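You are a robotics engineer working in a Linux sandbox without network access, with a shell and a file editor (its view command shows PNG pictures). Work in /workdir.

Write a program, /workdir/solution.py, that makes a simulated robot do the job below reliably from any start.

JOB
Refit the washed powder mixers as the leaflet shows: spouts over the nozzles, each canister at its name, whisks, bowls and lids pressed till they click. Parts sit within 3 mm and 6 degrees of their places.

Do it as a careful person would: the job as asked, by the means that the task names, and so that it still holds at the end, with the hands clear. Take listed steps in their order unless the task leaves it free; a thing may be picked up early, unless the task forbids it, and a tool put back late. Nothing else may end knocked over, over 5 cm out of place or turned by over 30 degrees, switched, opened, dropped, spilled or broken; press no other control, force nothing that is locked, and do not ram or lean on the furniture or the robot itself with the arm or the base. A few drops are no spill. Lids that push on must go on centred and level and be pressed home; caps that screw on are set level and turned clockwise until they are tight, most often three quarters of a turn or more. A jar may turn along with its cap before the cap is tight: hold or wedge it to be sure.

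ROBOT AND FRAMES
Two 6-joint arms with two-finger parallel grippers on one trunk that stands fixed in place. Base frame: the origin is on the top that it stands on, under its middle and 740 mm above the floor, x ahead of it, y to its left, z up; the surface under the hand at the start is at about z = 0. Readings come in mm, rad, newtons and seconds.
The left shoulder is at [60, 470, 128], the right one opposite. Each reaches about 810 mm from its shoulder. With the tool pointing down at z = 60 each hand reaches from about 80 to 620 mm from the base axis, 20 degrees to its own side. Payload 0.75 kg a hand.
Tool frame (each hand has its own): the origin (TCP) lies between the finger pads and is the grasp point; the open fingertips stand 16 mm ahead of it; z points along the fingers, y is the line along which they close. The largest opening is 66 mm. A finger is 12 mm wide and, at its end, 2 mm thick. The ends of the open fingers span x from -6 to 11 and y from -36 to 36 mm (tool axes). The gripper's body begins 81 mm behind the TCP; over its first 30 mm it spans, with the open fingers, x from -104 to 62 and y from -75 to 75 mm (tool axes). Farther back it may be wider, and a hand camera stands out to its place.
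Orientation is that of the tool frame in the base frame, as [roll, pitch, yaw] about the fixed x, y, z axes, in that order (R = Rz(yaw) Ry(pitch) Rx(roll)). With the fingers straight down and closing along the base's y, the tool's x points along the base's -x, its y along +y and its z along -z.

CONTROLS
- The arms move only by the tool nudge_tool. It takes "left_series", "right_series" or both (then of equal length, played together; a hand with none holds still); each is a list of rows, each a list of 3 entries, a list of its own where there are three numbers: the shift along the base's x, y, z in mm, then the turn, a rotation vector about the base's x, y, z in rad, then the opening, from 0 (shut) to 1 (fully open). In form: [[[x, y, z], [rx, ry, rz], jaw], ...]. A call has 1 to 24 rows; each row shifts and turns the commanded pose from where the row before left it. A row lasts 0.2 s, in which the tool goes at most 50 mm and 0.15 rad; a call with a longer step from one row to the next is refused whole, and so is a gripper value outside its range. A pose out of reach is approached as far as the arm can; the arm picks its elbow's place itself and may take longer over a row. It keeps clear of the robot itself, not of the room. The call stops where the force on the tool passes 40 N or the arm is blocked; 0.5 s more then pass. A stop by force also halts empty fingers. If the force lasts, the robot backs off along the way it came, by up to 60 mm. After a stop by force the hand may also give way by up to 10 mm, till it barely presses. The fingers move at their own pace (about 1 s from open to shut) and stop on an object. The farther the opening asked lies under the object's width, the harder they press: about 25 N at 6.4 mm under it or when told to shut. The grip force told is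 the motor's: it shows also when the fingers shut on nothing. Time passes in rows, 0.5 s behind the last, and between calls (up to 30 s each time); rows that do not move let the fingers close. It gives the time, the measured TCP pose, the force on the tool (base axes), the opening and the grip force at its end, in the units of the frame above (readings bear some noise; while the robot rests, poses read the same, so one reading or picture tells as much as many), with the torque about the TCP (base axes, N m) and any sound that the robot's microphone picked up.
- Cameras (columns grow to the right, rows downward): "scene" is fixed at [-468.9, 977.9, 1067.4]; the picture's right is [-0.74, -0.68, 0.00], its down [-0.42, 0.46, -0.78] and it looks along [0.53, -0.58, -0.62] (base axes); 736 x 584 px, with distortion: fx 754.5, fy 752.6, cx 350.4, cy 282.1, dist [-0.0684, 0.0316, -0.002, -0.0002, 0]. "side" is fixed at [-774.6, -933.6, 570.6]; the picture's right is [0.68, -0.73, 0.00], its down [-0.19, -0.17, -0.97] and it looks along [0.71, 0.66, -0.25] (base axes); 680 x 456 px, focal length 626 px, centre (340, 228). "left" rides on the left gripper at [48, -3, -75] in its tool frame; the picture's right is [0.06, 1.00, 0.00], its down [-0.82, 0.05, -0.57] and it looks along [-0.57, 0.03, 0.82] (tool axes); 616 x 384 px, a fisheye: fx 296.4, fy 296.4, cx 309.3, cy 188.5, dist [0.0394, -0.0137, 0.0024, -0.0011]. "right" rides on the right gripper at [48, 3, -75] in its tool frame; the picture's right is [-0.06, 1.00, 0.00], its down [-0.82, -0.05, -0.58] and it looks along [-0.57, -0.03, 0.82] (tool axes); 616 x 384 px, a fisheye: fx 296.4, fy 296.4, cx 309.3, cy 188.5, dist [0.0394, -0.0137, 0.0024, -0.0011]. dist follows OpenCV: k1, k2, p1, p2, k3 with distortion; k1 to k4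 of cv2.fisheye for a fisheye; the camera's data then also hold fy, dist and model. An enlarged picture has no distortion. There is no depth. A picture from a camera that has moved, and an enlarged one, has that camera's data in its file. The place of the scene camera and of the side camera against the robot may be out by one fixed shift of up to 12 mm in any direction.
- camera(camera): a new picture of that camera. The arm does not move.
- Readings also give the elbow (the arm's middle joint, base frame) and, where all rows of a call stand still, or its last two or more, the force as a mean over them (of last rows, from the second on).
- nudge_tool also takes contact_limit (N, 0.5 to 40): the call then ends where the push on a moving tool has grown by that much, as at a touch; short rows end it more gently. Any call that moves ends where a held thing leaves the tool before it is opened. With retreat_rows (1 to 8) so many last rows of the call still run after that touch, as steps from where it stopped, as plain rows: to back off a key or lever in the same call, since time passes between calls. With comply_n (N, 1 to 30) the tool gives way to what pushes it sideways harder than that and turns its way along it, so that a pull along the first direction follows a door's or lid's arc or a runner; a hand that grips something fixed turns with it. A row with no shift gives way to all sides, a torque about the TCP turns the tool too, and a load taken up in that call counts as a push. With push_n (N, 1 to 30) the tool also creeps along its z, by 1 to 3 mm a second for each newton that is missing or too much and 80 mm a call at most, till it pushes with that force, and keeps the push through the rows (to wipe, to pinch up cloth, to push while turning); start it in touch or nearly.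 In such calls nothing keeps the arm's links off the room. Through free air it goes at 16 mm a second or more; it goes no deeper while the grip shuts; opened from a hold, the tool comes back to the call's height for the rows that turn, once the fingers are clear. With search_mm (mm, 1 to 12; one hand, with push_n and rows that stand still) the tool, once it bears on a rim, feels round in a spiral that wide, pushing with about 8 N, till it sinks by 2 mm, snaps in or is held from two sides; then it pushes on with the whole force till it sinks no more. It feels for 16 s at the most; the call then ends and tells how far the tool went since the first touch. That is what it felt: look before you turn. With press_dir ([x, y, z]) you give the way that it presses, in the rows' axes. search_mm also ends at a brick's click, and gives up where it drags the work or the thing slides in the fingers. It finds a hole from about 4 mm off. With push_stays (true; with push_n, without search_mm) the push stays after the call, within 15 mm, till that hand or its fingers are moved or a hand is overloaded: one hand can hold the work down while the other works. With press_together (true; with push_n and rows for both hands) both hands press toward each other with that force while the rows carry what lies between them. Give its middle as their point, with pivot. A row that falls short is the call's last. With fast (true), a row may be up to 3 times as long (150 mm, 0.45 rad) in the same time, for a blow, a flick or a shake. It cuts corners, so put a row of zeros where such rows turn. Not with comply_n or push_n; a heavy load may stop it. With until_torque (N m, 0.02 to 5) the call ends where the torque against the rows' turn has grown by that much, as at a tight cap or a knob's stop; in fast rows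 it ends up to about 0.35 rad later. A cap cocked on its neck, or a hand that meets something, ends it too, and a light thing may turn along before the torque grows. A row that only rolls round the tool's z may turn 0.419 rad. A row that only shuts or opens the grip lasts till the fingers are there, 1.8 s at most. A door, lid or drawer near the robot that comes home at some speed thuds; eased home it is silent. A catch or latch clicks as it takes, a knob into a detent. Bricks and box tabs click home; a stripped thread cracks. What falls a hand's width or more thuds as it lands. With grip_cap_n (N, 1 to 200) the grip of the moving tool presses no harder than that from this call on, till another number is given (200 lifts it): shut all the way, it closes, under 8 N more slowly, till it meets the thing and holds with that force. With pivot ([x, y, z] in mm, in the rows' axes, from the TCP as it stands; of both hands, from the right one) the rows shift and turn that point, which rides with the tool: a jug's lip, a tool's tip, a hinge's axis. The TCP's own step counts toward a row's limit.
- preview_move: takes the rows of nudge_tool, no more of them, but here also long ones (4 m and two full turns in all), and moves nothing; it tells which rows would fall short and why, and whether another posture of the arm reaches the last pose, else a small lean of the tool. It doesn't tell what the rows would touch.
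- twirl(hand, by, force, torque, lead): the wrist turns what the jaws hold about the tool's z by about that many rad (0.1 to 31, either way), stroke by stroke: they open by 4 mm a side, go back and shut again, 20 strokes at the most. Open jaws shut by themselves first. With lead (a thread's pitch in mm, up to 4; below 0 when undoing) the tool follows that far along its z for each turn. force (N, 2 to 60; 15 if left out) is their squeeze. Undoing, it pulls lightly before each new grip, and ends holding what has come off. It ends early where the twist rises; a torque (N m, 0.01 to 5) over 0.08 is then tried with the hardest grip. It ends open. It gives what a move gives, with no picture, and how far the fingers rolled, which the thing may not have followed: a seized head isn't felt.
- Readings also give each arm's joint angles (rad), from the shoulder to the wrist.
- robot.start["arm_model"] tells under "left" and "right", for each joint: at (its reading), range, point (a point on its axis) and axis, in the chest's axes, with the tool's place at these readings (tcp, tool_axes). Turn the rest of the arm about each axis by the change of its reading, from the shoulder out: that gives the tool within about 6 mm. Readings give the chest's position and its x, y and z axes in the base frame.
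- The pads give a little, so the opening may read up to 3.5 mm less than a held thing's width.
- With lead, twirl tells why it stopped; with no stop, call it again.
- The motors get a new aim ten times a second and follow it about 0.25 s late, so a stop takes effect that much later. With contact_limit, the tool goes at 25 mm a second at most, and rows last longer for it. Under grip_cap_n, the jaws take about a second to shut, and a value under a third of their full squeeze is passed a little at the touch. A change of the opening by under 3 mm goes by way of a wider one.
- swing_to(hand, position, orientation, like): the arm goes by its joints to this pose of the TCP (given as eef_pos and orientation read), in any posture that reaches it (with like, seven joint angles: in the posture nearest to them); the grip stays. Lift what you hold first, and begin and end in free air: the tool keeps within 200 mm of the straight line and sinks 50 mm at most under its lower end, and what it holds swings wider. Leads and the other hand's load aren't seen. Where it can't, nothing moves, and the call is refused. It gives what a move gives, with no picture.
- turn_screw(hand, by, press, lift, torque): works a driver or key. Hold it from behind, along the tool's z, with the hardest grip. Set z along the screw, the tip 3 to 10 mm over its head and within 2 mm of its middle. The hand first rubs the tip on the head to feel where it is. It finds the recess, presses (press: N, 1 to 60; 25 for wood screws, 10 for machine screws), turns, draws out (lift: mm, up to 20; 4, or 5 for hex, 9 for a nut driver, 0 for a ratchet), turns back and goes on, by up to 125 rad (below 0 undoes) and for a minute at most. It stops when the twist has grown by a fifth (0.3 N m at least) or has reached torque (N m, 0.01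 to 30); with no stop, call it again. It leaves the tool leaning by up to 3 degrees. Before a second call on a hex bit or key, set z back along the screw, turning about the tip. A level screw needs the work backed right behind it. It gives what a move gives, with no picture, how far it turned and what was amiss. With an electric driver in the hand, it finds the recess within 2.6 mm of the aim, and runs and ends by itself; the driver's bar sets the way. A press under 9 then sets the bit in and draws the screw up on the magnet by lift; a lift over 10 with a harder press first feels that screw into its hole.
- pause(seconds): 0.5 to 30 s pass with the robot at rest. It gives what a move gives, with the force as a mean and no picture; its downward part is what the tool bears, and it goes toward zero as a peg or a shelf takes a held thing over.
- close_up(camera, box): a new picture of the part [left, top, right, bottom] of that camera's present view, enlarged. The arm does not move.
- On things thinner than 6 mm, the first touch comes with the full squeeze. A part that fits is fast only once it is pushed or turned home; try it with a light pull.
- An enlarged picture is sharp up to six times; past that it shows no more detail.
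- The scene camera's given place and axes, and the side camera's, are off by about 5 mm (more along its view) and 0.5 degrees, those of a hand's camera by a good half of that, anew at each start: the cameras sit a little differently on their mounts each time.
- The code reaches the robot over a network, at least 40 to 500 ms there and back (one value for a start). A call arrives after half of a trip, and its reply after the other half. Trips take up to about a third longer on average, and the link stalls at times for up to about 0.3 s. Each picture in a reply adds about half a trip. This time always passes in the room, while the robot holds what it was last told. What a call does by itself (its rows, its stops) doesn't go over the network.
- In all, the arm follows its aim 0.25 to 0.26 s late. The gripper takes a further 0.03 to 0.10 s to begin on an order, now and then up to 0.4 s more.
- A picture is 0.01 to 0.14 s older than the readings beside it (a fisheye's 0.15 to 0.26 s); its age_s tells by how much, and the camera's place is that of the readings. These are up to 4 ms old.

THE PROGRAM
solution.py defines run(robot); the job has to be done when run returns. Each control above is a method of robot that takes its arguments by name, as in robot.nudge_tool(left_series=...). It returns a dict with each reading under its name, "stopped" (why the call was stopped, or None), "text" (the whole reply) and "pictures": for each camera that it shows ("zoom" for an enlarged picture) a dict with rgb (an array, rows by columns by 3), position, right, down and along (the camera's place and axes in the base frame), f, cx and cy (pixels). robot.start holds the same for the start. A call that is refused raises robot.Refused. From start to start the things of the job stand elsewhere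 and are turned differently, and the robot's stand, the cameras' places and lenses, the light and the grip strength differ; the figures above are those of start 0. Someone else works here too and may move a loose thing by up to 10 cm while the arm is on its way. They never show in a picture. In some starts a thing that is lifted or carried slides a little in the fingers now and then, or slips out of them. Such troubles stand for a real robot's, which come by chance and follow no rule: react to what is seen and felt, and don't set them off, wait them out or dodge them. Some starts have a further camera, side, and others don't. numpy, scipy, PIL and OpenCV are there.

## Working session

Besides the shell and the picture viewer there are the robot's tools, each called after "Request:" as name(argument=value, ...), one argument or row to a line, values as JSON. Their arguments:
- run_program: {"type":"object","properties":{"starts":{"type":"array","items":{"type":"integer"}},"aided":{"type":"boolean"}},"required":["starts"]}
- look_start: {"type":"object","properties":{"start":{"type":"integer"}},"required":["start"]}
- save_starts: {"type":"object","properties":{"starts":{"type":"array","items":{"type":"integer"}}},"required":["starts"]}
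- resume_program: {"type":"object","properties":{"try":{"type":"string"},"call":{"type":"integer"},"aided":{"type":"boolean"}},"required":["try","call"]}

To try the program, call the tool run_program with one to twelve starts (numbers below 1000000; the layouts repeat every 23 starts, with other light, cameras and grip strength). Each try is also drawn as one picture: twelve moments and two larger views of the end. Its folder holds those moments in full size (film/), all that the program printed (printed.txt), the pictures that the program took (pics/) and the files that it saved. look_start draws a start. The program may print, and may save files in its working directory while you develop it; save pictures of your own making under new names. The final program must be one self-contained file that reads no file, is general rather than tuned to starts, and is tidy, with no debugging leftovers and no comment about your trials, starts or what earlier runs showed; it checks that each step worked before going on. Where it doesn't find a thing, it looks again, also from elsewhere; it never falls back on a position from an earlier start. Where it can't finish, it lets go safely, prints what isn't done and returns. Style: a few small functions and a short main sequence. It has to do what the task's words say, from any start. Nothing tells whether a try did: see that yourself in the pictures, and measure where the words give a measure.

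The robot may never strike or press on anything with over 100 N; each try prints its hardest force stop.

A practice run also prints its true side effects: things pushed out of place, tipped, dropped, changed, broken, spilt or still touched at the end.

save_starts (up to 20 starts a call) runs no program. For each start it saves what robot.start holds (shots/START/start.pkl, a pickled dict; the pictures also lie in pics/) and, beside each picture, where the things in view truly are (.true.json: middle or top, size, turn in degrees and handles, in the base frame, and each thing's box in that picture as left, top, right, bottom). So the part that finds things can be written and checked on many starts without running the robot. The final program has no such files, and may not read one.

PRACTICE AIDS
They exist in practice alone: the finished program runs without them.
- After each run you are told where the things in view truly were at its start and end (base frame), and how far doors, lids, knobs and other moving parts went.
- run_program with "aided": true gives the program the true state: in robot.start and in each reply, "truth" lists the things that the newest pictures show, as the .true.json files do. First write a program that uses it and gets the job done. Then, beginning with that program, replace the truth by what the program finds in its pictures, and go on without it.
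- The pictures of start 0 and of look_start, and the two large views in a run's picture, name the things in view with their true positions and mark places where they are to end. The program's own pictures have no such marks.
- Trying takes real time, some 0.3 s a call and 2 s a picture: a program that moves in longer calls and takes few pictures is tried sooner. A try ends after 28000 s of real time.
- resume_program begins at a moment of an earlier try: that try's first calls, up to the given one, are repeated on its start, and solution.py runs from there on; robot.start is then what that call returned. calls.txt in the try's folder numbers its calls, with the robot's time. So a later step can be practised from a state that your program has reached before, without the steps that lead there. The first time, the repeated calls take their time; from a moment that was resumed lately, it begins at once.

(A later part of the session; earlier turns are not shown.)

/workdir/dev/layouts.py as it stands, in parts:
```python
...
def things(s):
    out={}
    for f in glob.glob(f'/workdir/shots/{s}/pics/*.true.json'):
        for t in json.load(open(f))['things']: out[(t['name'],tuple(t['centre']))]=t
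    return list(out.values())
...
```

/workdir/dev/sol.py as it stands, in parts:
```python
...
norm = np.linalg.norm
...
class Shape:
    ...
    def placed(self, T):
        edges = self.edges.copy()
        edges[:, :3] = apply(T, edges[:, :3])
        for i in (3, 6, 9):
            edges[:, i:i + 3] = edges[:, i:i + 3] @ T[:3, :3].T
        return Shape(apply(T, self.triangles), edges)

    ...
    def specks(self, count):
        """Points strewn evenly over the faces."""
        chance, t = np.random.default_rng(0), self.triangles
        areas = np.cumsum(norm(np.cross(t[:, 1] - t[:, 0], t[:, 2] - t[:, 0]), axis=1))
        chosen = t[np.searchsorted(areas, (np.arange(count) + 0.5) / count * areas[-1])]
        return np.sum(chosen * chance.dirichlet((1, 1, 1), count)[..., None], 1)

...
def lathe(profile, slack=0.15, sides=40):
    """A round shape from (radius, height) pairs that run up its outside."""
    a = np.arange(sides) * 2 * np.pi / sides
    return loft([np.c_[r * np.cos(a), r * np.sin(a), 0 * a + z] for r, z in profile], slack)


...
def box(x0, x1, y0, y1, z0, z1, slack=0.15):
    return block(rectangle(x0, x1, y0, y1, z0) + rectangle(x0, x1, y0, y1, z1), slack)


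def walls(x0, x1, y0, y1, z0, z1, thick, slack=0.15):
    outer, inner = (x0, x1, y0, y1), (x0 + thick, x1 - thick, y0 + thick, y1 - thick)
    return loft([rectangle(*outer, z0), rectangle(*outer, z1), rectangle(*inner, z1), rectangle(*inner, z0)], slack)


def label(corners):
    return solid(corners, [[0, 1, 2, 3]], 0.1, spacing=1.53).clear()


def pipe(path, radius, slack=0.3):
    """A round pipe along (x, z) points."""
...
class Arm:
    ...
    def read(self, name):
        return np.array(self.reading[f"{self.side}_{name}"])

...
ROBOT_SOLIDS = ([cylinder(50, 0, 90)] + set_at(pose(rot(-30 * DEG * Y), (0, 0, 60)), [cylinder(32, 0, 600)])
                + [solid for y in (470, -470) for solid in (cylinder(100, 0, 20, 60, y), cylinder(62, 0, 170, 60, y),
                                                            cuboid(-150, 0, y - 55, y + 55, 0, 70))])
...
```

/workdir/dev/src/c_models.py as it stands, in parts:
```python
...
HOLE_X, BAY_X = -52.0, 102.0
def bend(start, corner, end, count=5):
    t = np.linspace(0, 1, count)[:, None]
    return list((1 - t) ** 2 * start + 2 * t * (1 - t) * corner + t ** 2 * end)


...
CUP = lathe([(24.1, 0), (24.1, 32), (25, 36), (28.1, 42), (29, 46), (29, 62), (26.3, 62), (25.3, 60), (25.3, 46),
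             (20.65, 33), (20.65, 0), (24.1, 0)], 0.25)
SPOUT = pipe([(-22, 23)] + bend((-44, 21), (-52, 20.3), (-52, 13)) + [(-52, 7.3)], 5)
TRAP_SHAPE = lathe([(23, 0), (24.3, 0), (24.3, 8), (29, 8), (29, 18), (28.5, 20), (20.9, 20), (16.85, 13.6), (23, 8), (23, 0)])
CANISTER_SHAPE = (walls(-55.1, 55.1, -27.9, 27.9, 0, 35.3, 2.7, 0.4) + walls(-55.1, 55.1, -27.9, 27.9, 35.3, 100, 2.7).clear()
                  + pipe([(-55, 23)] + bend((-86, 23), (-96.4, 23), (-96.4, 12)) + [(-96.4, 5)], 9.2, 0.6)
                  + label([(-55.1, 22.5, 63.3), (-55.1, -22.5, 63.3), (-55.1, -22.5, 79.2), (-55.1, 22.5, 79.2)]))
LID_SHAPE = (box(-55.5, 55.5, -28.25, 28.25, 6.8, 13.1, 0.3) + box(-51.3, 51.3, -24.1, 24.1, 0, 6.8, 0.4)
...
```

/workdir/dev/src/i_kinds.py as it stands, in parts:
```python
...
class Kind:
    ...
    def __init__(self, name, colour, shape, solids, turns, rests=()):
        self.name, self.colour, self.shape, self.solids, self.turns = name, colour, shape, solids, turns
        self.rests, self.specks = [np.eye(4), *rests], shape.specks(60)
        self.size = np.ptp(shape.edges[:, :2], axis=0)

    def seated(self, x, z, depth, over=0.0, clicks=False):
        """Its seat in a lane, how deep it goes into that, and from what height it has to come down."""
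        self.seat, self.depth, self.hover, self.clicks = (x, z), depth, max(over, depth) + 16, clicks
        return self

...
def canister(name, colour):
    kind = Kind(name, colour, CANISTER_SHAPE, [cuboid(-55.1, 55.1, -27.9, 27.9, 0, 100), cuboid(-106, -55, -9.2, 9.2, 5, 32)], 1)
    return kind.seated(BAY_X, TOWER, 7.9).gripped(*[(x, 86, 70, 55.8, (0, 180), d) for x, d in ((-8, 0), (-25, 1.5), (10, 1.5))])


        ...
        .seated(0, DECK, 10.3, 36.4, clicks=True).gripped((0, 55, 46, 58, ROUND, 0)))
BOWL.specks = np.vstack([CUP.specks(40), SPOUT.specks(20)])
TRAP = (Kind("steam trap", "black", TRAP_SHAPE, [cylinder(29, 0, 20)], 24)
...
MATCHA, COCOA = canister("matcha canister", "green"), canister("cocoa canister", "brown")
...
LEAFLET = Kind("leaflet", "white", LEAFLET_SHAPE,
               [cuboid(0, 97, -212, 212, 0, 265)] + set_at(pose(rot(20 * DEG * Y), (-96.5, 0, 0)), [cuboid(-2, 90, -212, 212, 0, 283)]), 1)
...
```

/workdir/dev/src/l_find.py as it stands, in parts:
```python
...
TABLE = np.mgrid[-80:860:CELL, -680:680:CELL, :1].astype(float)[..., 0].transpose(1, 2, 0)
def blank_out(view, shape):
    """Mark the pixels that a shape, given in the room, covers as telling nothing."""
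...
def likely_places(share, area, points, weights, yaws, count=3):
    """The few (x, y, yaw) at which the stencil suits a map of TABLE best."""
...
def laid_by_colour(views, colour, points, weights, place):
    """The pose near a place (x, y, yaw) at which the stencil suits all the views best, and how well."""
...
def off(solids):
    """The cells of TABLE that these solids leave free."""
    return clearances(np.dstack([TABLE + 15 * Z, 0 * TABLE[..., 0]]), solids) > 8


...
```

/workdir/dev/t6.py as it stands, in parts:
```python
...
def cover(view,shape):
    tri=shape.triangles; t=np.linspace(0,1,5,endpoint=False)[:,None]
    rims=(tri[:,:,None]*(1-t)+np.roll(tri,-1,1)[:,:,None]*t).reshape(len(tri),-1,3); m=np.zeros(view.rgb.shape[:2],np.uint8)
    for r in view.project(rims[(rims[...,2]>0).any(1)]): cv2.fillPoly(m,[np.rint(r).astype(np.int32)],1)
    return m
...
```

```bash
cd /workdir; cat dev/src/k_bench.py dev/src/l_find.py dev/src/l_survey.py dev/src/m_work.py
```

```text
# --------------------------------------------------------------- the bench

class Bench:
    """All that the program knows of the table."""

    def __init__(self, robot):
        self.arms = [Arm(robot, side) for side in ("left", "right")]
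        self.gauge, self.things = None, []

    def standing(self, without=None):
        return [thing for thing in self.things if thing is not without and thing.in_hand is None]

    def solids(self, without=None):
        return (ROBOT_SOLIDS + set_at(self.gauge.machine, MACHINE_SOLIDS)
                + [solid for thing in self.standing(without) for solid in set_at(thing.T, thing.kind.solids)])

    def screens(self, near, without=None):
        """The things that may hide something at that place."""
        return sum((thing.kind.shape.edgeless().placed(thing.T) for thing in self.standing(without)
                    if norm(thing.T[:2, 3] - near[:2, 3]) < 170), NOTHING)

    def seat(self, kind, lane):
        return self.gauge.machine @ flat(kind.seat[0], lane, kind.seat[1])

    def clear_for(self, arm):
        """Send the other arm home."""
        for other in self.arms:
            if other is not arm and norm(other.tool()[:3, 3] - home(other)[:3, 3]) > 40:
                travel(other, home(other), self.solids())


def around(T, kind, margin):
    points = kind.shape.edges[:, :3]
    return apply(T, list(itertools.product(*zip(points.min(0) - margin, points.max(0) + margin))))


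def pixels_for(view, T, mm):
    return int(mm * view.focal[0] / norm(T[:3, 3] - view.camera[:3, 3]))


# ----------------------------------------------------------- finding things

STOCK = (LEAFLET, MATCHA, COCOA, LID, LID, TRAP, TRAP, BOWL, BOWL, NOZZLE, NOZZLE, STAND, SEAL, SEAL, WHISK, WHISK)
CELL = 4
TABLE = np.mgrid[-80:860:CELL, -680:680:CELL, :1].astype(float)[..., 0].transpose(1, 2, 0)


def blank_out(view, shape):
    """Mark the pixels that a shape, given in the room, covers as telling nothing."""
    corners = apply(inv(view.camera), shape.triangles)
    share = np.linspace(0, 1, 5, endpoint=False)[:, None]
    rims = (corners[:, :, None] * (1 - share) + np.roll(corners, -1, 1)[:, :, None] * share).reshape(-1, 15, 3)
    covered = np.zeros(view.blank.shape, np.uint8)
    for rim in view.project(rims[(rims[..., 2] > 0).any(1)]):
        cv2.fillPoly(covered, [np.rint(rim).astype(np.int32)], 1)
    view.blank |= cv2.dilate(covered, np.ones((5, 5))) > 0


def pixels_at(view, points):
    """The rows and columns at which a view shows points of the room; outside it, its blank corner."""
    pixels = view.project(apply(inv(view.camera), points))
    pixels = np.rint(pixels * view.holds(pixels)[..., None]).astype(int)
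    return pixels[..., 1], pixels[..., 0]


def sort_colours(view, machine):
    """Tell each pixel's colour, as against that of the table."""
    rows, columns = np.indices(view.rgb.shape[:2])
    view.blank = np.hypot(columns - view.centre[0], rows - view.centre[1]) > view.focal[0]
    blank_out(view, view.screens.placed(view.camera) + MACHINE.placed(machine))
    tones = np.log(view.rgb + 6.0)
    warm = (tones[..., 0] - tones[..., 2] > 0.12) & ~view.blank
    at = pixels_at(view, TABLE[30:170:4, 40:-40:4])
    tones -= np.median(tones[at][warm[at]], 0) if warm[at].any() else (5, 4.9, 4.7)
    light, red, blue = tones.mean(2), tones[..., 0] - tones[..., 1], tones[..., 2] - tones[..., 1]
    grey = (blue - red > 0.15) & (blue - red < 0.5) & (blue > 0.06)
    view.colours = {"table": (np.abs(red) < 0.08) & (np.abs(blue) < 0.09),
                    "red": (red > 0.33) & (blue > -0.3), "amber": (blue < -0.22) & (red > -0.08),
                    "brown": (red > 0.08) & (red < 0.45) & (blue > -0.3) & (light < -0.12),
                    "green": (red < -0.15) & (blue < 0.05), "blue": blue - red > 0.55,
                    "white": grey & (light > 0.05), "grey": grey & (light > -0.95), "black": grey & (light < -0.2)}


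def agreement(views, colour, points):
    """For each point, the share of the views that show the colour there."""
    hits, seen = 0, 0.2
    for view in views:
        at = pixels_at(view, points)
        hits, seen = hits + (view.colours[colour][at] & ~view.blank[at]), seen + ~view.blank[at]
    return hits / seen


def table_top(views):
    """The cells of TABLE that lie on the table."""
    bare = cv2.morphologyEx(np.uint8(agreement(views, "table", TABLE) > 0.5), cv2.MORPH_OPEN, np.ones((5, 5)))
    outline = max(cv2.findContours(bare, cv2.RETR_EXTERNAL, cv2.CHAIN_APPROX_SIMPLE)[0], key=cv2.contourArea)
    return cv2.fillConvexPoly(0 * bare, cv2.convexHull(outline), 1) > 0


def stencil(kind, rest):
    """Points that should show a thing's colour and points beside it that should not, with their weights."""
    inner = apply(rest, kind.specks)
    grid = (np.mgrid[-240:240:4, -240:240:4, :1].reshape(3, -1).T + inner.mean(0))
    gaps = clearances(np.c_[grid + 30 * Z, np.zeros(len(grid))], set_at(shifted(rest, 30 * Z), kind.solids))
    outer = grid[(gaps > 6) & (gaps < 13)]
    outer = outer[norm(outer[:, None, :2] - inner[:, :2], axis=2).min(1) < 28]
    outer = outer[np.linspace(0, len(outer) - 1, 40).astype(int)]
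    return np.vstack([inner, outer]), np.r_[np.full(len(inner), 1 / len(inner)), np.full(40, -0.7 / 40)]


def likely_places(share, area, points, weights, yaws, count=3):
    """The few (x, y, yaw) at which the stencil suits a map of TABLE best."""
    half = int(norm(points[:, :2], axis=1).max() / CELL) + 2
    heats = []
    for yaw in yaws:
        kernel = np.zeros((2 * half + 1,) * 2, np.float32)
        np.add.at(kernel, tuple(np.rint(apply(flat(0, 0, 0, yaw), points)[:, :2] / CELL).astype(int).T + half), weights)
        heats.append(cv2.filter2D(share, -1, kernel) * area)
    heat = np.max(heats, 0)
    rows, columns = np.nonzero((heat == cv2.dilate(heat, np.ones((11, 11)))) & (heat > max(0.05, 0.4 * heat.max())))
    best = np.argsort(-heat[rows, columns])[:count]
    return [np.r_[TABLE[i, j, :2], yaws[np.argmax([h[i, j] for h in heats])]] for i, j in zip(rows[best], columns[best])]


def laid_by_colour(views, colour, points, weights, place):
    """The pose near a place (x, y, yaw) at which the stencil suits all the views best, and how well."""
    reach = norm(points[:, :2], axis=1).max()
    for step in (3, 1.5):
        tries = place + np.mgrid[-2:3, -2:3, -2:3].reshape(3, -1).T * [step, step, step / max(reach, 30)]
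        poses = np.zeros((len(tries), 4, 4)) + np.eye(4)
        poses[:, :2, 3], poses[:, :3, :3] = tries[:, :2], turn(2, tries[:, 2])
        scores = agreement(views, colour, apply(poses, points)) ** 2 @ weights
        place = tries[scores.argmax()]
    return poses[scores.argmax()], scores.max()


def laid_by_edges(bench, views, kind, T):
    """T made finer by the edges in the best views, and how well those bear it out."""
    def worth(view):
        return np.mean(~view.blank[pixels_at(view, apply(T, kind.specks))]) ** 2 / norm(T[:3, 3] - view.camera[:3, 3])

    screens = bench.screens(T) + MACHINE.edgeless().placed(bench.gauge.machine)
    upright, mm = T[2, 2] > 0.99, 2 + kind.size.max() / 40
    doubt = spread((mm, mm, 2), (0.5, 0.5, 6) if upright else 8)
    fits = [measure(view, kind.shape, T, doubt, screens, reach=pixels_for(view, T, 1.5 * mm) + 1, stages=(5, 3, 3))
            for view in sorted(views, key=worth)[-3:] if worth(view) > 0.4 * max(map(worth, views))]
    weights = [np.linalg.inv(np.linalg.inv(fit.weight + 1e-4 * np.eye(6)) + spread(1.5, 0.4)) for fit in fits]
    step = np.linalg.solve(sum(weights) + np.linalg.inv(doubt), sum(w @ offset(fit.T, T) for w, fit in zip(weights, fits)) + STILL)
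    return moved(T, step), sum(fit.support * fit.count for fit in fits) / (10 + sum(fit.count for fit in fits))


def find(bench, views, kind):
    """The likeliest thing of that kind among what the views show and nothing else explains, or None."""
    share = np.float32(agreement(views, kind.colour, TABLE + Z * kind.specks[:, 2].mean()) ** 2)
    best, best_score = None, 0.08
    for rest in kind.rests:
        points, weights = stencil(kind, rest)
        yaws = np.arange(0, 360 / (kind.turns if rest[2, 2] > 0.99 else 1), 10 if kind.size.max() < 300 else 3) * DEG
        for place in likely_places(share, bench.area, points, weights, yaws):
            near = [view for view in views if not view.blank[pixels_at(view, apply(flat(*place[:2], 0, place[2]), points))].all()]
            T, suits = laid_by_colour(near, kind.colour, points, weights, place)
            if 0.9 * suits > best_score:
                T, support = laid_by_edges(bench, near, kind, T @ rest)
                trail.append((kind.name, T, suits, support))  #DEV
                if support > 0.3 and suits * support > best_score:
                    best, best_score = Thing(kind, T), suits * support
    if best:
        best.score = best_score  #DEV
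        for view in views:
            blank_out(view, kind.shape.placed(best.T))
    return best


def off(solids):
    """The cells of TABLE that these solids leave free."""
    return clearances(np.dstack([TABLE + 15 * Z, 0 * TABLE[..., 0]]), solids) > 8


def take_stock(bench, views):
    for view in views:
        sort_colours(view, bench.gauge.machine)
    top = table_top(views)
    bench.wall = cuboid(TABLE[top][:, 0].max(), 1500, -1000, 1000, 0, 1000)
    bench.area = (cv2.erode(np.uint8(top), np.ones((13, 13))) > 0) & off(ROBOT_SOLIDS)
    for kind in STOCK:
        thing = find(bench, views, kind)
        bench.things += [thing] if thing else []
        if thing and kind is LEAFLET:
            bench.area &= off(set_at(thing.T, kind.solids))


# ---------------------------------------------------------- looking around

# Where the left hand's camera looks, which way and from how far; the right one does the mirror image.
SURVEY = [((340, 0, 80), (0.45, -0.45, -0.77), 400), ((330, 0, 80), (0.1, -0.6, -0.8), 310), ((330, 0, 80), (0.6, -0.1, -0.8), 310),
          ((150, 90, 0), -Z, 370), ((170, 300, 0), -Z, 370), ((400, 400, 0), -Z, 420), ((510, 130, 0), -Z, 420)]


def viewpoint(arm, target, direction, distance, solids):
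    """A tool pose from which the camera sees the target, as nearly along that direction as the arm allows."""
    aim = inv(arm.mount @ pose(rot(0.2 * X), (0, 0, 0)) @ flat(0, 0, distance))
    ways = [hand_pose(target, heading * DEG, slant * DEG, (heading + spin) * DEG) @ aim
            for slant in (0, 15, 30, 45) for heading in range(0, 360, 30 if slant else 360) for spin in range(0, 360, 30)]
    ways = np.array(ways)
    astray = np.arccos(np.clip(unit(target - (ways @ arm.mount)[:, :3, 3]) @ unit(direction), -1, 1))
    costs = tool_costs(arm, ways, np.full(len(ways), FULL_GAP), [(0, 0), (-25, 0)], solids) + (astray / 0.25) ** 2
    if np.isinf(costs.min()):
        raise Trouble("no place to look from")
    return ways[costs.argmin()]


def calibrate_on(bench, view):
    if bench.gauge is None:
        fit = search_machine(view)
        if fit.support > 0.5:
            bench.gauge = Gauge(bench.arms, flat(*fit.T[:2, 3], 0, yaw_of(fit.T)))
    else:
        fit = sight_machine(view, bench.gauge)
    if fit.support > 0.5 and fit.count > 150:
        e = offset(fit.T, bench.gauge.machine)  #DEV
        bench.gauge.add(view, fit)
        log(view.arm.side, view.arm.robot.n, 'sup %.2f n %d' % (fit.support, fit.count), f1(e * K6), 'M', f1(bench.gauge.machine[:3, 3]), 'cam', f1(view.camera[:3, 3]), f1(view.camera[:3, 2]))  #DEV
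    else: log(view.arm.side, view.arm.robot.n, 'NO FIT sup %.2f n %d' % (fit.support, fit.count))  #DEV


def survey(bench):
    """Look the table over with both hands, and learn on the way where the machine stands and how the arms err."""
    unseen = ROBOT_SOLIDS + [cuboid(0, 800, -650, 650, 0, 110), cuboid(170, 560, -200, 200, 0, 150), cuboid(560, 800, -650, 650, 0, 270)]
    views = []
    for arm in bench.arms:
        travel(arm, home(arm), unseen)
    for arm, mirror in zip(bench.arms, ([1, 1, 1], [1, -1, 1])):
        mounted = False
        for target, direction, distance in SURVEY:
            travel(arm, viewpoint(arm, np.multiply(target, mirror), np.multiply(direction, mirror), distance, unseen), unseen)
            tips = apply(arm.tool(), list(itertools.product((-10, 10), (-45, 45), (-10, 20))))
            mounted = mounted or find_mount(arm, [arm.look(tips)])
            views.append(arm.look())
            calibrate_on(bench, views[-1])
        travel(arm, home(arm), unseen)
    if bench.gauge is None:
        raise Trouble("the machine was not found")
    for view in views:
        view.camera = view.arm.tool_at(view.joints) @ view.arm.mount
    return views


# ------------------------------------------------------- picking and placing

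DOWN = [0, 0, -1]


def see(bench, arm, part, mm):
    """Measure a standing part that is known to so many mm."""
    view = arm.look(around(part.T, part.kind, 2 * mm + 6))
    screens = bench.screens(part.T, part) + MACHINE.edgeless().placed(bench.gauge.machine)
    fit = measure(view, part.kind.shape, part.T, spread((mm, mm, 2.5), (0.7, 0.7, 4)), screens,
                  reach=pixels_for(view, part.T, 2 * mm), stages=(12, 6, 4))
    log('  see', part.kind.name, 'call', arm.robot.n, 'sup %.2f' % fit.support, fit.count, f1(offset(fit.T, part.T) * K6))  #DEV
    part.T = fit.T


def pick(bench, arm, part, grasp):
    kind = part.kind
    G, width = kind.grasps[grasp], kind.widths[grasp]
    arm.jaw, arm.fix = opening(width) / FULL_GAP, np.eye(4)
    travel(arm, backed(part.T @ G, 5, 60), bench.solids())
    see(bench, arm, part, 5)
    arm.settle(backed(part.T @ G, 3, 20), within=1.5)
    see(bench, arm, part, 1.5)
    arm.settle(part.T @ G, within=1.5, level=2)
    part.in_hand, arm.load = inv(arm.tool()) @ part.T, part
    arm.grip(0, grip_cap_n=kind.squeeze)
    log('  gap', arm.read('finger_gap'), arm.read('grip_force'), f1(offset(part.T @ G, arm.tool()) * K6))  #DEV
    part.in_hand[1, 3] -= (part.in_hand @ G)[1, 3]
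    arm.slide(backed(arm.tool(), 35, 0))
    log('  lifted', arm.read('finger_gap'), arm.reading['stopped'], f1(offset(arm.tool() @ part.in_hand, part.T) * K6))  #DEV


def sight(bench, arm, seat):
    """Measure the held part, and the hand against the machine."""
    part, machine = arm.load, bench.gauge.machine
    T = arm.tool() @ part.in_hand
    view = arm.look(np.vstack([around(T, part.kind, 8), around(seat, part.kind, 45)]))
    held = measure(view, part.kind.shape, T, spread(2, 3), reach=15, stages=(12, 6, 4))
    if held.support > 0.5:
        part.in_hand = inv(arm.tool()) @ held.T
    screens = bench.screens(seat) + part.kind.shape.edgeless().placed(arm.tool() @ part.in_hand)
    fit = measure(view, MACHINE, machine, camera_doubt(view, machine, 2, 0.4), screens, reach=12, stages=(9, 5, 3, 3))
    before = arm.tool()  #DEV
    if fit.support > 0.5:
        arm.fix = machine @ inv(fit.T) @ arm.fix
    log('  sight call', arm.robot.n, 'part %.2f' % held.support, held.count, f1(offset(held.T, T) * K6), 'machine %.2f' % fit.support, fit.count, f1(offset(arm.tool(), before) * K6))  #DEV


def tell(arm, seat, tag):  #DEV
    log('  ', tag, f1(offset(arm.tool() @ arm.load.in_hand, seat) * K6), 'F', f1(arm.read('contact_force')), 'gap', arm.read('finger_gap'), arm.reading['stopped'], arm.reading.get('heard', ''))  #DEV


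def push(arm, force, rows=6, **options):
    """Bear down with that force, and tell whether something clicked."""
    arm.play([STILL] * rows, push_n=force, press_dir=DOWN, **options)
    return "snap" in arm.reading.get("heard", "")


def best_turn(bench, arm, T):
    """Of the poses that look the same as T, the one that the hand reaches best with its load."""
    part = arm.load
    ways = turned_ways(part.kind, T)
    widths = np.full(len(ways), part.width)
    costs = tool_costs(arm, ways @ inv(part.in_hand), widths, place_way(part.kind), bench.solids())
    log('  turn cost %.1f' % costs.min())  #DEV
    return ways[costs.argmin()]


def lower_to(arm, T, height, **options):
    arm.settle(backed(T @ inv(arm.load.in_hand), height, 0), arm.load.in_hand[:3, 3], **options)


def let_go(arm, T):
    part = arm.load
    push(arm, 1, 4, comply_n=1)
    tell(arm, T, 'eased')  #DEV
    arm.grip(opening(part.width), grip_cap_n=200)
    tell(arm, T, 'open')  #DEV
    part.T, part.in_hand, arm.load = T, None, None
    arm.slide(backed(arm.tool(), 15, 40))


def put_on(bench, arm, lane):
    part, kind = arm.load, arm.load.kind
    seat = best_turn(bench, arm, bench.seat(kind, lane))
    travel(arm, backed(seat @ inv(part.in_hand), kind.hover + 3, 0), bench.solids())
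    sight(bench, arm, seat)
    lower_to(arm, seat, kind.depth + 6, within=1.5)
    sight(bench, arm, seat)
    lower_to(arm, seat, kind.depth + 3, within=0.8)
    tell(arm, seat, 'over')  #DEV
    arm.slide(shifted(arm.tool(), seat[:3, 3] - (arm.tool() @ part.in_hand)[:3, 3]), 0.7)
    tell(arm, seat, 'down')  #DEV
    for force in (5, 12, 20, 30) if kind.clicks else (4,):
        clicked = push(arm, force)
        tell(arm, seat, 'push%d' % force)  #DEV
        if clicked:
            break
    if not clicked and (arm.tool() @ part.in_hand)[2, 3] - seat[2, 3] > 0.6 * kind.depth:
        push(arm, 20 if kind.clicks else 8, search_mm=4)
        tell(arm, seat, 'search'); log([l for l in arm.reading['text'].split('\n') if not l.startswith(('left', 'right', 'chest', 'time'))])  #DEV
    let_go(arm, seat)
    part.lane = lane
    see(bench, arm, part, 1.5)
    arm.fix = np.eye(4)


def put_down(bench, arm, T):
    T = best_turn(bench, arm, T)
    travel(arm, backed(T @ inv(arm.load.in_hand), 30, 0), bench.solids())
    lower_to(arm, T, 3, within=3)
    push(arm, 3)
    tell(arm, T, 'set down')  #DEV
    T = arm.tool() @ arm.load.in_hand
    let_go(arm, flat(*T[:2, 3], 0, yaw_of(T)))
```

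```bash
cd /workdir; cat dev/x_phys.py; cat dev/x_survey.py; cat dev/rec.py; cat dev/surv.py; cat dev/t7.py; cat dev/build.py
```

```text
import sys,time,pickle,traceback,glob; sys.path.insert(0,'/workdir/dev')
from rec import Recorder
from layouts import things as true_things
def fit_part(bench,th,lane):
    k=th.kind; S=bench.seat(k,lane); so=bench.solids(th)
    pk=[pick_costs(a,k,th.T,so)+k.dislike for a in bench.arms]; pl=[place_costs(a,k,S,so) for a in bench.arms]
    c=np.array(pk)+pl; a,g=np.unravel_index(c.argmin(),c.shape); arm=bench.arms[a]
    if c.min()>8:
        best=None
        for x,y,yaw in itertools.product((150,),(-130,-60,60,130),range(0,360//k.turns,30)):
            R=flat(x,y,0,yaw*DEG)
            if clearances(np.c_[apply(R,k.shape.edges[::20,:3])*[1,1,0]+[0,0,40],0*k.shape.edges[::20,0]],so).min()<20: continue
            c1=np.array([p+place_costs(a,k,R,so) for a,p in zip(bench.arms,pk)]); c2=np.array([p+pick_costs(a,k,R,so)+k.dislike for a,p in zip(bench.arms,pl)])
            if best is None or c1.min()+c2.min()<best[0]: best=(c1.min()+c2.min(),R,np.unravel_index(c1.argmin(),c1.shape))
        if best[0]+3<c.min():
            _,R,(a,g)=best; arm=bench.arms[a]; print('RELAY',k.name,c.min(),best[0],f1(R[:3,3]),yaw_of(R)/DEG,arm.side)
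            bench.clear_for(arm); th.width=k.widths[g]; pick(bench,arm,th,g); put_down(bench,arm,R)
            return fit_part(bench,th,lane)
    print('PART',k.name,lane,arm.side,'cost %.1f'%c.min(),'lean %.0f'%(np.arcsin(-k.grasps[g][2,0])/DEG),'call',arm.robot.n)
    bench.clear_for(arm); th.width=k.widths[g]; pick(bench,arm,th,g); put_on(bench,arm,lane)
KINDS=[SEAL,WHISK,NOZZLE,BOWL,TRAP,CANISTER,LID,STAND]
def save(bench,robot):
    A=[{k:(v.__dict__ if k=='lens' else v) for k,v in a.__dict__.items() if k!='robot'} for a in bench.arms]
    pickle.dump((A,bench.gauge.machine,[(KINDS.index(t.kind),t.T,t.lane) for t in bench.things]),open(f'ck_{robot.n}.pkl','wb'))
def restore(robot,run,n):
    A,M,TH=pickle.load(open(glob.glob(f'/workdir/runs/{run}*/ck_{n}.pkl')[0],'rb')); b=Bench.__new__(Bench); b.arms=[]; robot.n=n
    for d in A: a=Arm.__new__(Arm); a.__dict__.update(d); a.robot=robot; a.lens=View.__new__(View); a.lens.__dict__.update(d['lens']); b.arms.append(a)
    b.gauge=Gauge(b.arms,M); b.things=[]
    for k,T,l in TH: t=Thing(KINDS[k],T); t.lane=l; b.things.append(t)
    return b
def run(robot):
    sys.stdout=open('log.txt','w',buffering=1); t=time.time(); robot=Recorder(robot)
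    if RESUME: bench=restore(robot,*RESUME)
    else:
        bench=Bench(robot); bench.arms,bench.gauge=calibrate(robot)
        KN={'bowl seal':SEAL,'whisk wheel':WHISK,'drink nozzle':NOZZLE,'mixer bowl':BOWL,'steam trap':TRAP,'matcha canister':CANISTER,'cocoa canister':CANISTER,'canister lid':LID,'nozzle stand':STAND}
        bench.things=[Thing(KN[x['name']],flat(*x['centre'][:2],x['foot_top_z'][0],(x['yaw']+90)*DEG)@flat({BOWL:14,CANISTER:26}.get(KN[x['name']],0),0)) for x in true_things(LAYOUT) if x['name'] in KN]
    try:
        for kind in KINDS[:7]:
            for y in LANES:
                if any(t.kind is kind and t.lane==y for t in bench.things): continue
                save(bench,robot)
                fit_part(bench,min([t for t in bench.things if t.kind is kind and t.lane is None],key=lambda t:-t.T[1,3]*(1 if kind is not CANISTER else -1)),y)
        for a in bench.arms: bench.clear_for(a)
    except Exception: print(traceback.format_exc()[-900:])
    print('real',time.time()-t,robot.n)
LAYOUT=0; RESUME=None
import sys,time,traceback; sys.path.insert(0,'/workdir/dev')
from rec import Recorder
def run(robot):
    sys.stdout=open('log.txt','w',buffering=1); t=time.time(); robot=Recorder(robot); bench=Bench(robot)
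    try: survey(bench)
    except Exception: print(traceback.format_exc()[-900:])
    print('real',time.time()-t,robot.n)
import pickle,time,copy,zlib
class Recorder:
    """dev only: logs every call"""
    def __init__(s,robot):
        s._r=robot; s.start=robot.start; s.Refused=robot.Refused; s.f=open('calls.pkl','wb'); s.n=0; pickle.dump(('start',{},robot.start),s.f); s.t0=time.time()
    def __getattr__(s,name):
        def call(**kw):
            r=getattr(s._r,name)(**kw); s.n+=1; s.last=r
            pickle.dump((name,kw,r),s.f); s.f.flush(); return r
        return call
def load(path):
    out=[]
    with open(path,'rb') as f:
        while True:
            try: out.append(pickle.load(f))
            except (EOFError,pickle.UnpicklingError): return out
class End(BaseException): pass
class Replay:
    Refused=ValueError
    def __init__(s,path,strict=True):
        s.calls=load(path if path.endswith('.pkl') else path+'/calls.pkl'); s.start=s.calls[0][2]; s.n=0; s.strict=strict
    def __getattr__(s,name):
        def call(**kw):
            s.n+=1
            while s.n<len(s.calls) and s.calls[s.n][0]!=name:
                if s.strict: raise End(f'diverged at {s.n}: {name} vs {s.calls[s.n][0]}')
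                s.n+=1
            if s.n>=len(s.calls): raise End('end of log')
            s.last=s.calls[s.n][2]; return s.last
        return call
"""replay the logged surveys -> dev/surv_N.pkl (bench, views)"""
from tools import *; from rec import *
import sol,glob,os
def get(s,run='019',fresh=False):
    p=f'/workdir/dev/cache/{run}_{s}.pkl'
    if os.path.exists(p) and not fresh: return pickle.load(open(p,'rb'))
    R=Replay(glob.glob(f'/workdir/runs/{run}_start{s}')[0],strict=True); b=Bench(R); old=sol.log; sol.log=lambda *a:None
    views=survey(b); sol.log=old
    for a in b.arms: a.robot=None; a.reading={k:v for k,v in a.reading.items() if k!='pictures'}
    os.makedirs('/workdir/dev/cache',exist_ok=True); pickle.dump((b,views),open(p,'wb')); return b,views
ST=[1,2,3,4,7,8,10,11,13,16,19,22]
if __name__=='__main__':
    for s in ST: b,v=get(s,fresh=True); print(s,f1(b.gauge.machine[:3,3]),end='; ')
    b,v=get(3); sheet([x.rgb for x in v[3:7]+v[10:14]],'pics/a.png',cols=2,w=616)
from surv import *; from truth import from_truth; from layouts import things
import time,sol
V_=len(sys.argv)>2; f0=sol.find
def check(b,V,s):
    t0=time.process_time(); TR=[(*from_truth(t),t) for t in things(s%23)]; out=[]
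    def fnd(b,V,k):
        trail.clear(); th=f0(b,V,k)
        def err(T):
            c=[(norm(apply(T,(0,0,17))-t['centre']) if k is NOZZLE else norm((T-U)[:2,3]),U,t) for kk,U,t in TR if kk is k]
            if not c: return 0,0
            d,U,t=min(c,key=lambda x:x[0]); a=wrap((yaw_of(T)-yaw_of(U)-(np.pi/2 if k is STAND else 0))*k.turns)/k.turns/DEG if k.turns<3 else np.arccos(min(1,T[2,2]))/DEG-t['tilt']
            return d,a
        if V_: print(k.name,*['(%.0f,%.0f,%.0f t%.0f e%.0f/%.0f sh%.2f su%.2f)'%(*T[:3,3],np.arccos(min(1,T[2,2]))/DEG,*err(T),sh,su) for n,T,sh,su in trail])
        if th is None: out.append(k.name[:4]+':NONE'); return
        d,a=err(th.T); out.append('%s%.0f'%(k.name[:2],th.score*100)+('(%.0f/%.0f)!!'%(d,a) if d>5 or abs(a)>4 else '')); return th
    sol.find=fnd; take_stock(b,V); sol.find=f0
    print(s,'%.0fs'%(time.process_time()-t0),' '.join(out),'wall %.0f'%(b.wall[0][0,3]-b.wall[1][0]),f1(b.things[0].T[:2,3]))
if __name__=='__main__':
    for s in (map(int,sys.argv[1].split(',')) if len(sys.argv)>1 else ST): check(*get(s),s)
import glob,sys
src=''.join(open(f).read() for f in sorted(glob.glob('/workdir/dev/src/*.py')))
open('/workdir/dev/sol.py','w').write(src.rstrip()+'\n')
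if len(sys.argv)>1:
    if sys.argv[1]=='final': out=''.join(l for l in src.splitlines(True) if not l.rstrip().endswith('#DEV')).rstrip()+'\n'
    else: out=src.rstrip()+'\n\n\n'+''.join(open(f'/workdir/dev/{n}.py').read() for n in sys.argv[1:])
    open('/workdir/solution.py','w').write(out)
```

```bash
cd /workdir; cat dev/tools.py dev/truth.py dev/layouts.py dev/t8.py dev/show.py; python3 - <<'E'
import sys; sys.path.insert(0,'dev')
from layouts import things
import numpy as np, collections
D=collections.defaultdict(list)
for s in range(23):
    for t in things(s): D[t['name']].append(t['centre'][:2])
for k,v in D.items():
    v=np.array(v); print(k,len(v),v.min(0),v.max(0))
E
```

```text
import sys,pickle; sys.path.insert(0,'/workdir/dev')
from sol import *; from sheet import sheet
np.set_printoptions(precision=2,suppress=True,linewidth=170)
def draw(view,fit,scale=2,img=None):
    im=cv2.resize(view.rgb,None,fx=scale,fy=scale,interpolation=cv2.INTER_CUBIC) if img is None else img
    if img is None: im=(255*(im/255.)**.7).astype(np.uint8)
    if fit.count:
        px=view.project(apply(fit.T,fit.rows[:,:3]))
        for p,v in zip(px,fit.vote):
            cv2.circle(im,tuple(np.rint(((p+.5)*scale-.5)*8).astype(int)),20,(0,255,0) if v>.5 else (255,255,0) if v>.15 else (255,0,255),-1,cv2.LINE_AA,3)
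    return im
def wire(view,shape,T,scale=2,img=None,col=(0,255,255),screens=NOTHING):
    im=cv2.resize(view.rgb,None,fx=scale,fy=scale,interpolation=cv2.INTER_CUBIC) if img is None else img
    rows=seen_edges(view,shape,T,screens)
    for p in view.project(apply(T,rows[:,:3])): cv2.circle(im,tuple(np.rint(((p+.5)*scale-.5)*8).astype(int)),8,col,-1,cv2.LINE_AA,3)
    return im
def fit_dims(build,P,free,views,Ts,screens=None,iters=4,spreads=None,stages=(6,3),sig=1.5):
    """joint fit of dimensions and poses"""
    P=dict(P); Ts=list(Ts); P0=dict(P)
    for it in range(iters):
        S=build(**P); S.edges=np.c_[S.edges,np.arange(len(S.edges))]
        dS=[(build(**{**P,k:P[k]+1e-4}).edges[:,:3]-S.edges[:,:3])/1e-4 for k in free]
        H=np.eye(len(free))/sig**2; g=np.array([P0[k]-P[k] for k in free])/sig**2; fits=[]
        for i,v in enumerate(views):
            sp=spreads[i] if spreads else spread(5,3)
            f=fit_shape(v,S,Ts[i],sp,screens[i] if screens else NOTHING,stages=stages); fits.append(f); Ts[i]=f.T
            if not f.count: continue
            J=pixel_jacobian(v,f.rows,f.T,f.normals); idx=f.rows[:,14].astype(int)
            K=np.stack([np.sum(J[:,:3]*(d[idx]@f.T[:3,:3].T),1) for d in dS],1)
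            A=J.T@(J*f.w[:,None])+np.linalg.inv(sp); B=J.T@(K*f.w[:,None])
            H+=K.T@(K*f.w[:,None])-B.T@np.linalg.solve(A,B); g+=K.T@(f.w*f.miss)-B.T@np.linalg.solve(A,J.T@(f.w*f.miss))
        d=np.linalg.solve(H,g)
        for k,x in zip(free,d): P[k]+=x
    sd=np.sqrt(np.diag(np.linalg.inv(H)))
    print('  '.join(f'{k}={P[k]:.2f}({s:.2f})' for k,s in zip(free,sd))); print('support',[round(float(f.support),2) for f in fits])
    return P,Ts,fits
from tools import *
KN={'bowl seal':SEAL,'whisk wheel':WHISK,'drink nozzle':NOZZLE,'mixer bowl':BOWL,'steam trap':TRAP,'matcha canister':MATCHA,'cocoa canister':COCOA,'canister lid':LID,'nozzle stand':STAND,'mixer leaflet':LEAFLET}
def from_truth(t):
    k=KN[t['name']]; c=t['centre']; T=flat(c[0],c[1],t['foot_top_z'][0],(t['yaw']+90)*DEG)
    if k is BOWL: T=T@flat(14,0)
    if k in (MATCHA,COCOA): T=T@flat(26,0)
    return k,T
import json,glob,pickle,numpy as np,cv2
AM=pickle.load(open('/workdir/dev/allmach.pkl','rb'))
def things(s):
    out={}
    for f in glob.glob(f'/workdir/shots/{s}/pics/*.true.json'):
        for t in json.load(open(f))['things']: out[(t['name'],tuple(t['centre']))]=t
    return list(out.values())
if __name__=='__main__':
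    ims=[]
    for s in range(23):
        k=.25; im=np.full((200,330,3),255,np.uint8); P=lambda x,y:(int(165-y*k),int(190-x*k))
        m=np.mean(AM[s],0); cv2.rectangle(im,P(m[0]-68,m[1]+117),P(m[0]+168,m[1]-117),(150,150,150),-1)
        cv2.circle(im,P(0,0),11,(200,200,200),-1); cv2.circle(im,P(60,470),25,(200,200,200),-1); cv2.circle(im,P(60,-470),25,(200,200,200),-1)
        col={'bowl seal':(0,0,255),'drink nozzle':(0,200,255),'steam trap':(0,0,0),'matcha canister':(0,160,0),'cocoa canister':(30,70,140),'whisk wheel':(255,0,255),'mixer bowl':(200,200,0),'canister lid':(60,60,60),'nozzle stand':(255,100,0)}
        T=things(s)
        for t in sorted(T,key=lambda t:t['centre'][2]+(100 if t['name']=='drink nozzle' else 0)):
            c=t['centre']; a=np.radians(t['yaw']); R=np.array([[np.cos(a),-np.sin(a)],[np.sin(a),np.cos(a)]]); sx,sy=t['size'][:2]
            if abs(sx-sy)<3: cv2.circle(im,P(*c[:2]),int(sx/2*k+.5),col.get(t['name'],(99,0,0)),-1)
            else: cv2.fillPoly(im,[np.array([P(*(c[:2]+R@[i*sx/2,j*sy/2])) for i,j in((1,1),(1,-1),(-1,-1),(-1,1))])],col.get(t['name'],(99,0,0)))
        cv2.putText(im,f'{s} n={len(T)}',(2,12),0,.45,(0,0,0),1); cv2.rectangle(im,(0,0),(329,199),(0,0,0),1); ims.append(im)
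    ims.append(ims[0]*0)
    cv2.imwrite('pics/a.png',np.vstack([np.hstack(ims[i:i+4]) for i in range(0,24,4)]))
from surv import *
ims=[]
for s,P,c in ((11,(375,-157,30),'grey'),(16,(302,509,20),'brown')):
    b,V=get(s); P=np.array(P,float)
    for v in V: sort_colours(v,b.gauge.machine)
    W=[v for v in V if not v.blank[pixels_at(v,P+np.array([[0,0,0],[20,0,0],[-20,0,0],[0,20,0],[0,-20,0]]))].all()][:6]
    A=[];B=[]
    for v in W:
        p=v.project(apply(inv(v.camera),P)); M=np.array([[2,0,120-2*p[0]],[0,2,120-2*p[1]]]); m=np.dstack([v.colours[c]*255,v.colours[c]*255,v.blank*255]).astype(np.uint8)
        A.append(cv2.warpAffine(v.rgb,M,(240,240))); B.append(cv2.warpAffine(m,M,(240,240)))
    for L in(A,B): ims+=L+[L[0]*0]*(6-len(L))
sheet(ims,'pics/a.png',cols=6,w=200)
from tools import *; from rec import load
import glob
run=glob.glob(f'runs/{sys.argv[1]}*')[0]; C=load(run+'/calls.pkl'); ims=[]; lab=[]
for n in map(int,sys.argv[2].split(',')):
    while not C[n][2].get('pictures'): n+=1
    p=list(C[n][2]['pictures'].values())[0]; ims.append((255*(p['rgb']/255.)**.7).astype(np.uint8)); lab.append(n)
sheet(ims,'pics/a.png',cols=min(len(ims),int(sys.argv[4]) if len(sys.argv)>4 else 4),w=int(sys.argv[3]) if len(sys.argv)>3 else 380,labels=lab)
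bowl seal 46 [  82. -143.] [578. 386.]
drink nozzle 46 [  66. -312.] [327. -49.]
steam trap 46 [ 20. -78.] [622. 495.]
matcha canister 23 [ 194. -547.] [ 461. -311.]
cocoa canister 23 [159. 245.] [448. 527.]
whisk wheel 46 [  38. -132.] [552. 457.]
mixer bowl 46 [ 254. -370.] [429. -91.]
canister lid 46 [ 370. -282.] [630. 407.]
nozzle stand 23 [ 101. -265.] [264. -41.]
mixer leaflet 6 [611. 245.] [682. 395.]
```

```bash
cd /workdir; python3 - <<'E'
import re
p='dev/src/i_kinds.py'; s=open(p).read()
s=s.replace('''        self.rests, self.specks = [np.eye(4), *rests], shape.specks(60)
''','''        self.rests, self.specks, self.cover = [np.eye(4), *rests], shape.specks(60), shape
''')
s=s.replace('''    return kind.seated(BAY_X''','''    kind.specks = np.vstack([walls(-55.1, 55.1, -27.9, 27.9, 0, 35, 0.1).specks(40), CHUTE.specks(20)])
    kind.cover = box(-55.1, 55.1, -27.9, 27.9, 0, 100) + CHUTE
    return kind.seated(BAY_X''')
s=s.replace('''BOWL.specks = np.vstack([CUP.specks(40), SPOUT.specks(20)])''','''BOWL.specks = np.vstack([lathe([(28, 50), (28, 62), (26, 62), (26, 50)]).specks(40), SPOUT.specks(20)])''')
open(p,'w').write(s)
p='dev/src/c_models.py'; s=open(p).read()
s=s.replace('''CANISTER_SHAPE = (walls''','''CHUTE = pipe([(-55, 23)] + bend((-86, 23), (-96.4, 23), (-96.4, 12)) + [(-96.4, 5)], 9.2, 0.6)
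CANISTER_SHAPE = (walls''')
s=s.replace('''                  + pipe([(-55, 23)] + bend((-86, 23), (-96.4, 23), (-96.4, 12)) + [(-96.4, 5)], 9.2, 0.6)
                  + label(''','''                  + CHUTE + label(''')
open(p,'w').write(s)
p='dev/src/l_find.py'; s=open(p).read()
s=s.replace("yaws, count=3):","yaws, count=5):")
s=s.replace('''        for place in likely_places(share, bench.area, points, weights, yaws):
''','''        places = likely_places(share, bench.area, points, weights, yaws)
        for place in places + [place + (0, 0, np.pi) for place in places if yaws[-1] > np.pi]:
''')
s=s.replace("blank_out(view, kind.shape.placed(best.T))","blank_out(view, kind.cover.placed(best.T))")
s=s.replace("TABLE = np.mgrid[-80:860","TABLE = np.mgrid[-80:860")
s=s.replace('''& off(ROBOT_SOLIDS)
''','''& off(ROBOT_SOLIDS) & (TABLE[..., 0] > -30)
''')
s=s.replace('''        if thing and kind is LEAFLET:
''','''        if thing and kind in (LEAFLET, MATCHA, COCOA):
''')
s=s.replace('''    return view.colours''','''    return view.colours''')
s=s.replace('''"black": grey & (light < -0.2)}
''','''"black": grey & (light < -0.2)}
    view.blank &= ~(view.colours["red"] | view.colours["amber"]) | beyond
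''')
s=s.replace('''    view.blank = np.hypot(columns - view.centre[0], rows - view.centre[1]) > view.focal[0]
''','''    beyond = np.hypot(columns - view.centre[0], rows - view.centre[1]) > view.focal[0]
    view.blank = beyond.copy()
''')
open(p,'w').write(s)
E
python3 dev/build.py; export OMP_NUM_THREADS=1 OPENBLAS_NUM_THREADS=1; (python3 dev/t7.py 1,2,3,4,7,8 > /tmp/a.txt &  python3 dev/t7.py 10,11,13,16,19,22 > /tmp/b.txt; wait); cat /tmp/a.txt /tmp/b.txt
```

```text
1 11s le70 ma40 co14(1/179)!! li67 li64 st44 st40 bo46(3/102)!! bo40(3/131)!! no47 no34 no54 se49 se48 wh67 wh51 wall 788 [692.6 283.8]
2 11s le59 ma40 co20 li64 li47 st38 st37(6/0)!! bo49 bo38(6/134)!! no36 no21 no28(9/10)!! se47 se42 wh51 wh45 wall 740 [624.7 373.4]
3 15s le39 ma37 co17 li64 li59 st43 st39 bo45(2/-61)!! bo38(2/127)!! no59 no42 no54 se46 se24 wh62 wh52 wall 788 [647.5 257.4]
4 13s le60 ma39(6/-0)!! co14(5/-180)!! li64 li59 st37 st28 bo44(3/-9)!! bo41(4/143)!! no37 no36 no55 se48 se46 wh61 wh51 wall 740 [628.0 391.1]
7 11s le44 ma35 co17(3/180)!! li69 li65 st48 st40 bo46(3/94)!! bo39(2/155)!! no40 no35 no54 se51 se43 wh63 wh50 wall 732 [638.8 354.1]
8 12s le76 ma32 co15 li64 li59 st47 st38 bo37(2/144)!! bo37(1/-148)!! no40 no37 no52 se44 se44 wh64 wh64 wall 784 [664.1 341.8]
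10 13s le72 ma37 co21 li65 li62 st47 st38 bo41(4/101)!! bo40(3/125)!! no33 no32 no57 se50 se48 wh72 wh52 wall 736 [630.4 290.6]
11 11s le61(7/1)!! ma33(7/-0)!! co28(10/1)!! li66(10/1)!! li64(9/0)!! st34(10/0)!! st30(10/0)!! bo49(8/0)!! bo33(7/151)!! no34(8/0)!! no27(9/0)!! no42(8/0)!! se45(9/0)!! se39(10/0)!! wh58(10/0)!! wh46(9/0)!! wall 780 [675.3 328.3]
13 14s le79 ma41(7/-0)!! co17(6/-1)!! li66(6/-1)!! li63 st45(5/0)!! st43(7/0)!! bo50(2/-6)!! bo35(1/140)!! no32 no31 no47 se48 se48 wh49 wh27(5/0)!! wall 736 [634.6 318.4]
16 13s le43 ma43 co18(11/-1)!! li66(7/-0)!! li64(11/-1)!! st43(10/0)!! st42(7/0)!! bo48(5/1)!! bo45(4/127)!! no64 no59(4/5)!! no57 se50(7/0)!! se48(9/0)!! wh60(10/0)!! wh34(9/0)!! wall 792 [691.6 357.2]
19 12s le44(44/-0)!! ma36 co23(9/-0)!! li60(6/-1)!! li59 st42(7/0)!! st40 bo45 bo44(3/162)!! no37 no37 no53 se48(7/0)!! se47(6/0)!! wh68(6/0)!! wh59 wall 788 [685.3 301.8]
22 12s le51 ma44 co20 li70 li65 st39 st39 bo43(1/-12)!! bo40(1/132)!! no38 no32 no52 se52 se48 wh56 wh51 wall 740 [631.0 370.4]
```

```bash
cd /workdir; python3 - <<'E'
p='dev/src/l_find.py'; s=open(p).read()
s=s.replace('''        places = likely_places(share, bench.area, points, weights, yaws)
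        for place in places + [place + (0, 0, np.pi) for place in places if yaws[-1] > np.pi]:
''','''        for place in likely_places(share, bench.area, points, weights, yaws):
''')
s=s.replace('''def laid_by_colour(views, colour, points, weights, place):
    """The pose near a place (x, y, yaw) at which the stencil suits all the views best, and how well."""
    reach = norm(points[:, :2], axis=1).max()
    for step in (3, 1.5):
        tries = place + np.mgrid[-2:3, -2:3, -2:3].reshape(3, -1).T * [step, step, step / max(reach, 30)]
''','''def laid_by_colour(views, colour, points, weights, place, yaws):
    """The pose near a place (x, y, yaw) at which the stencil suits all the views best, and how well."""
    near = np.mgrid[-2:3, -2:3, -2:3].reshape(3, -1).T / [1, 1, max(30, norm(points[:, :2], axis=1).max())]
    for changes in (3 * near, yaws[:, None] * Z, 3 * near, 1.5 * near):
        tries = place + changes
''')
s=s.replace("points, weights, place)\n","points, weights, place, yaws)\n")
open(p,'w').write(s)
E
python3 dev/build.py; export OMP_NUM_THREADS=1 OPENBLAS_NUM_THREADS=1; (python3 dev/t7.py 1,2,3,4,7,8 > /tmp/a.txt &  python3 dev/t7.py 10,11,13,16,19,22 > /tmp/b.txt; wait); cat /tmp/a.txt /tmp/b.txt | cut -d' ' -f1-5,10,11; python3 dev/t7.py 4,7 v | grep -E "cocoa|bowl \("
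```

```text
1 11s le70 ma40 co14(1/179)!! bo48 bo47(3/100)!!
2 12s le59 ma42 co20 bo49 bo42(4/112)!!
3 11s le39 ma37 co17 bo47 bo40(2/90)!!
4 12s le60 ma39(6/-0)!! co14(5/-180)!! bo53 bo48
7 9s le46 ma35 co16 bo49(3/116)!! bo48
8 12s le76 ma32 co17 bo46 bo45
10 11s le77 ma37 co21 bo45 bo46
11 11s le63(7/1)!! ma35(7/-0)!! co28(10/1)!! bo49(8/0)!! bo39(7/-0)!!
13 10s le79 ma41(7/-0)!! co17(6/-1)!! bo54 bo36(1/137)!!
16 11s le44 ma43 co18(11/-1)!! bo54 bo53(5/0)!!
19 11s le44(44/-0)!! ma36 co23(9/-0)!! bo49 bo46
22 11s le51 ma44 co20 bo52 bo48
cocoa canister (212,453,-1 t0 e5/-180 sh0.25 su0.55) (195,344,1 t0 e106/-12 sh0.17 su0.20) (232,342,-0 t0 e107/-1 sh0.16 su0.19) (185,424,-5 t0 e38/-91 sh0.17 su0.39) (290,408,-1 t0 e86/91 sh0.19 su0.14)
bowl (312,-91,-1 t0 e3/1 sh0.80 su0.67) (374,-207,-0 t0 e4/0 sh0.73 su0.66)
bowl (374,-207,-0 t0 e4/0 sh0.73 su0.66)
cocoa canister (397,411,-2 t0 e3/-0 sh0.26 su0.63) (386,312,-2 t0 e99/79 sh0.24 su0.15) (341,387,2 t0 e62/-21 sh0.20 su0.18)
bowl (273,-133,-1 t0 e3/116 sh0.73 su0.67) (344,-248,-0 t0 e3/1 sh0.74 su0.65)
bowl (344,-248,-0 t0 e3/1 sh0.73 su0.65)
```

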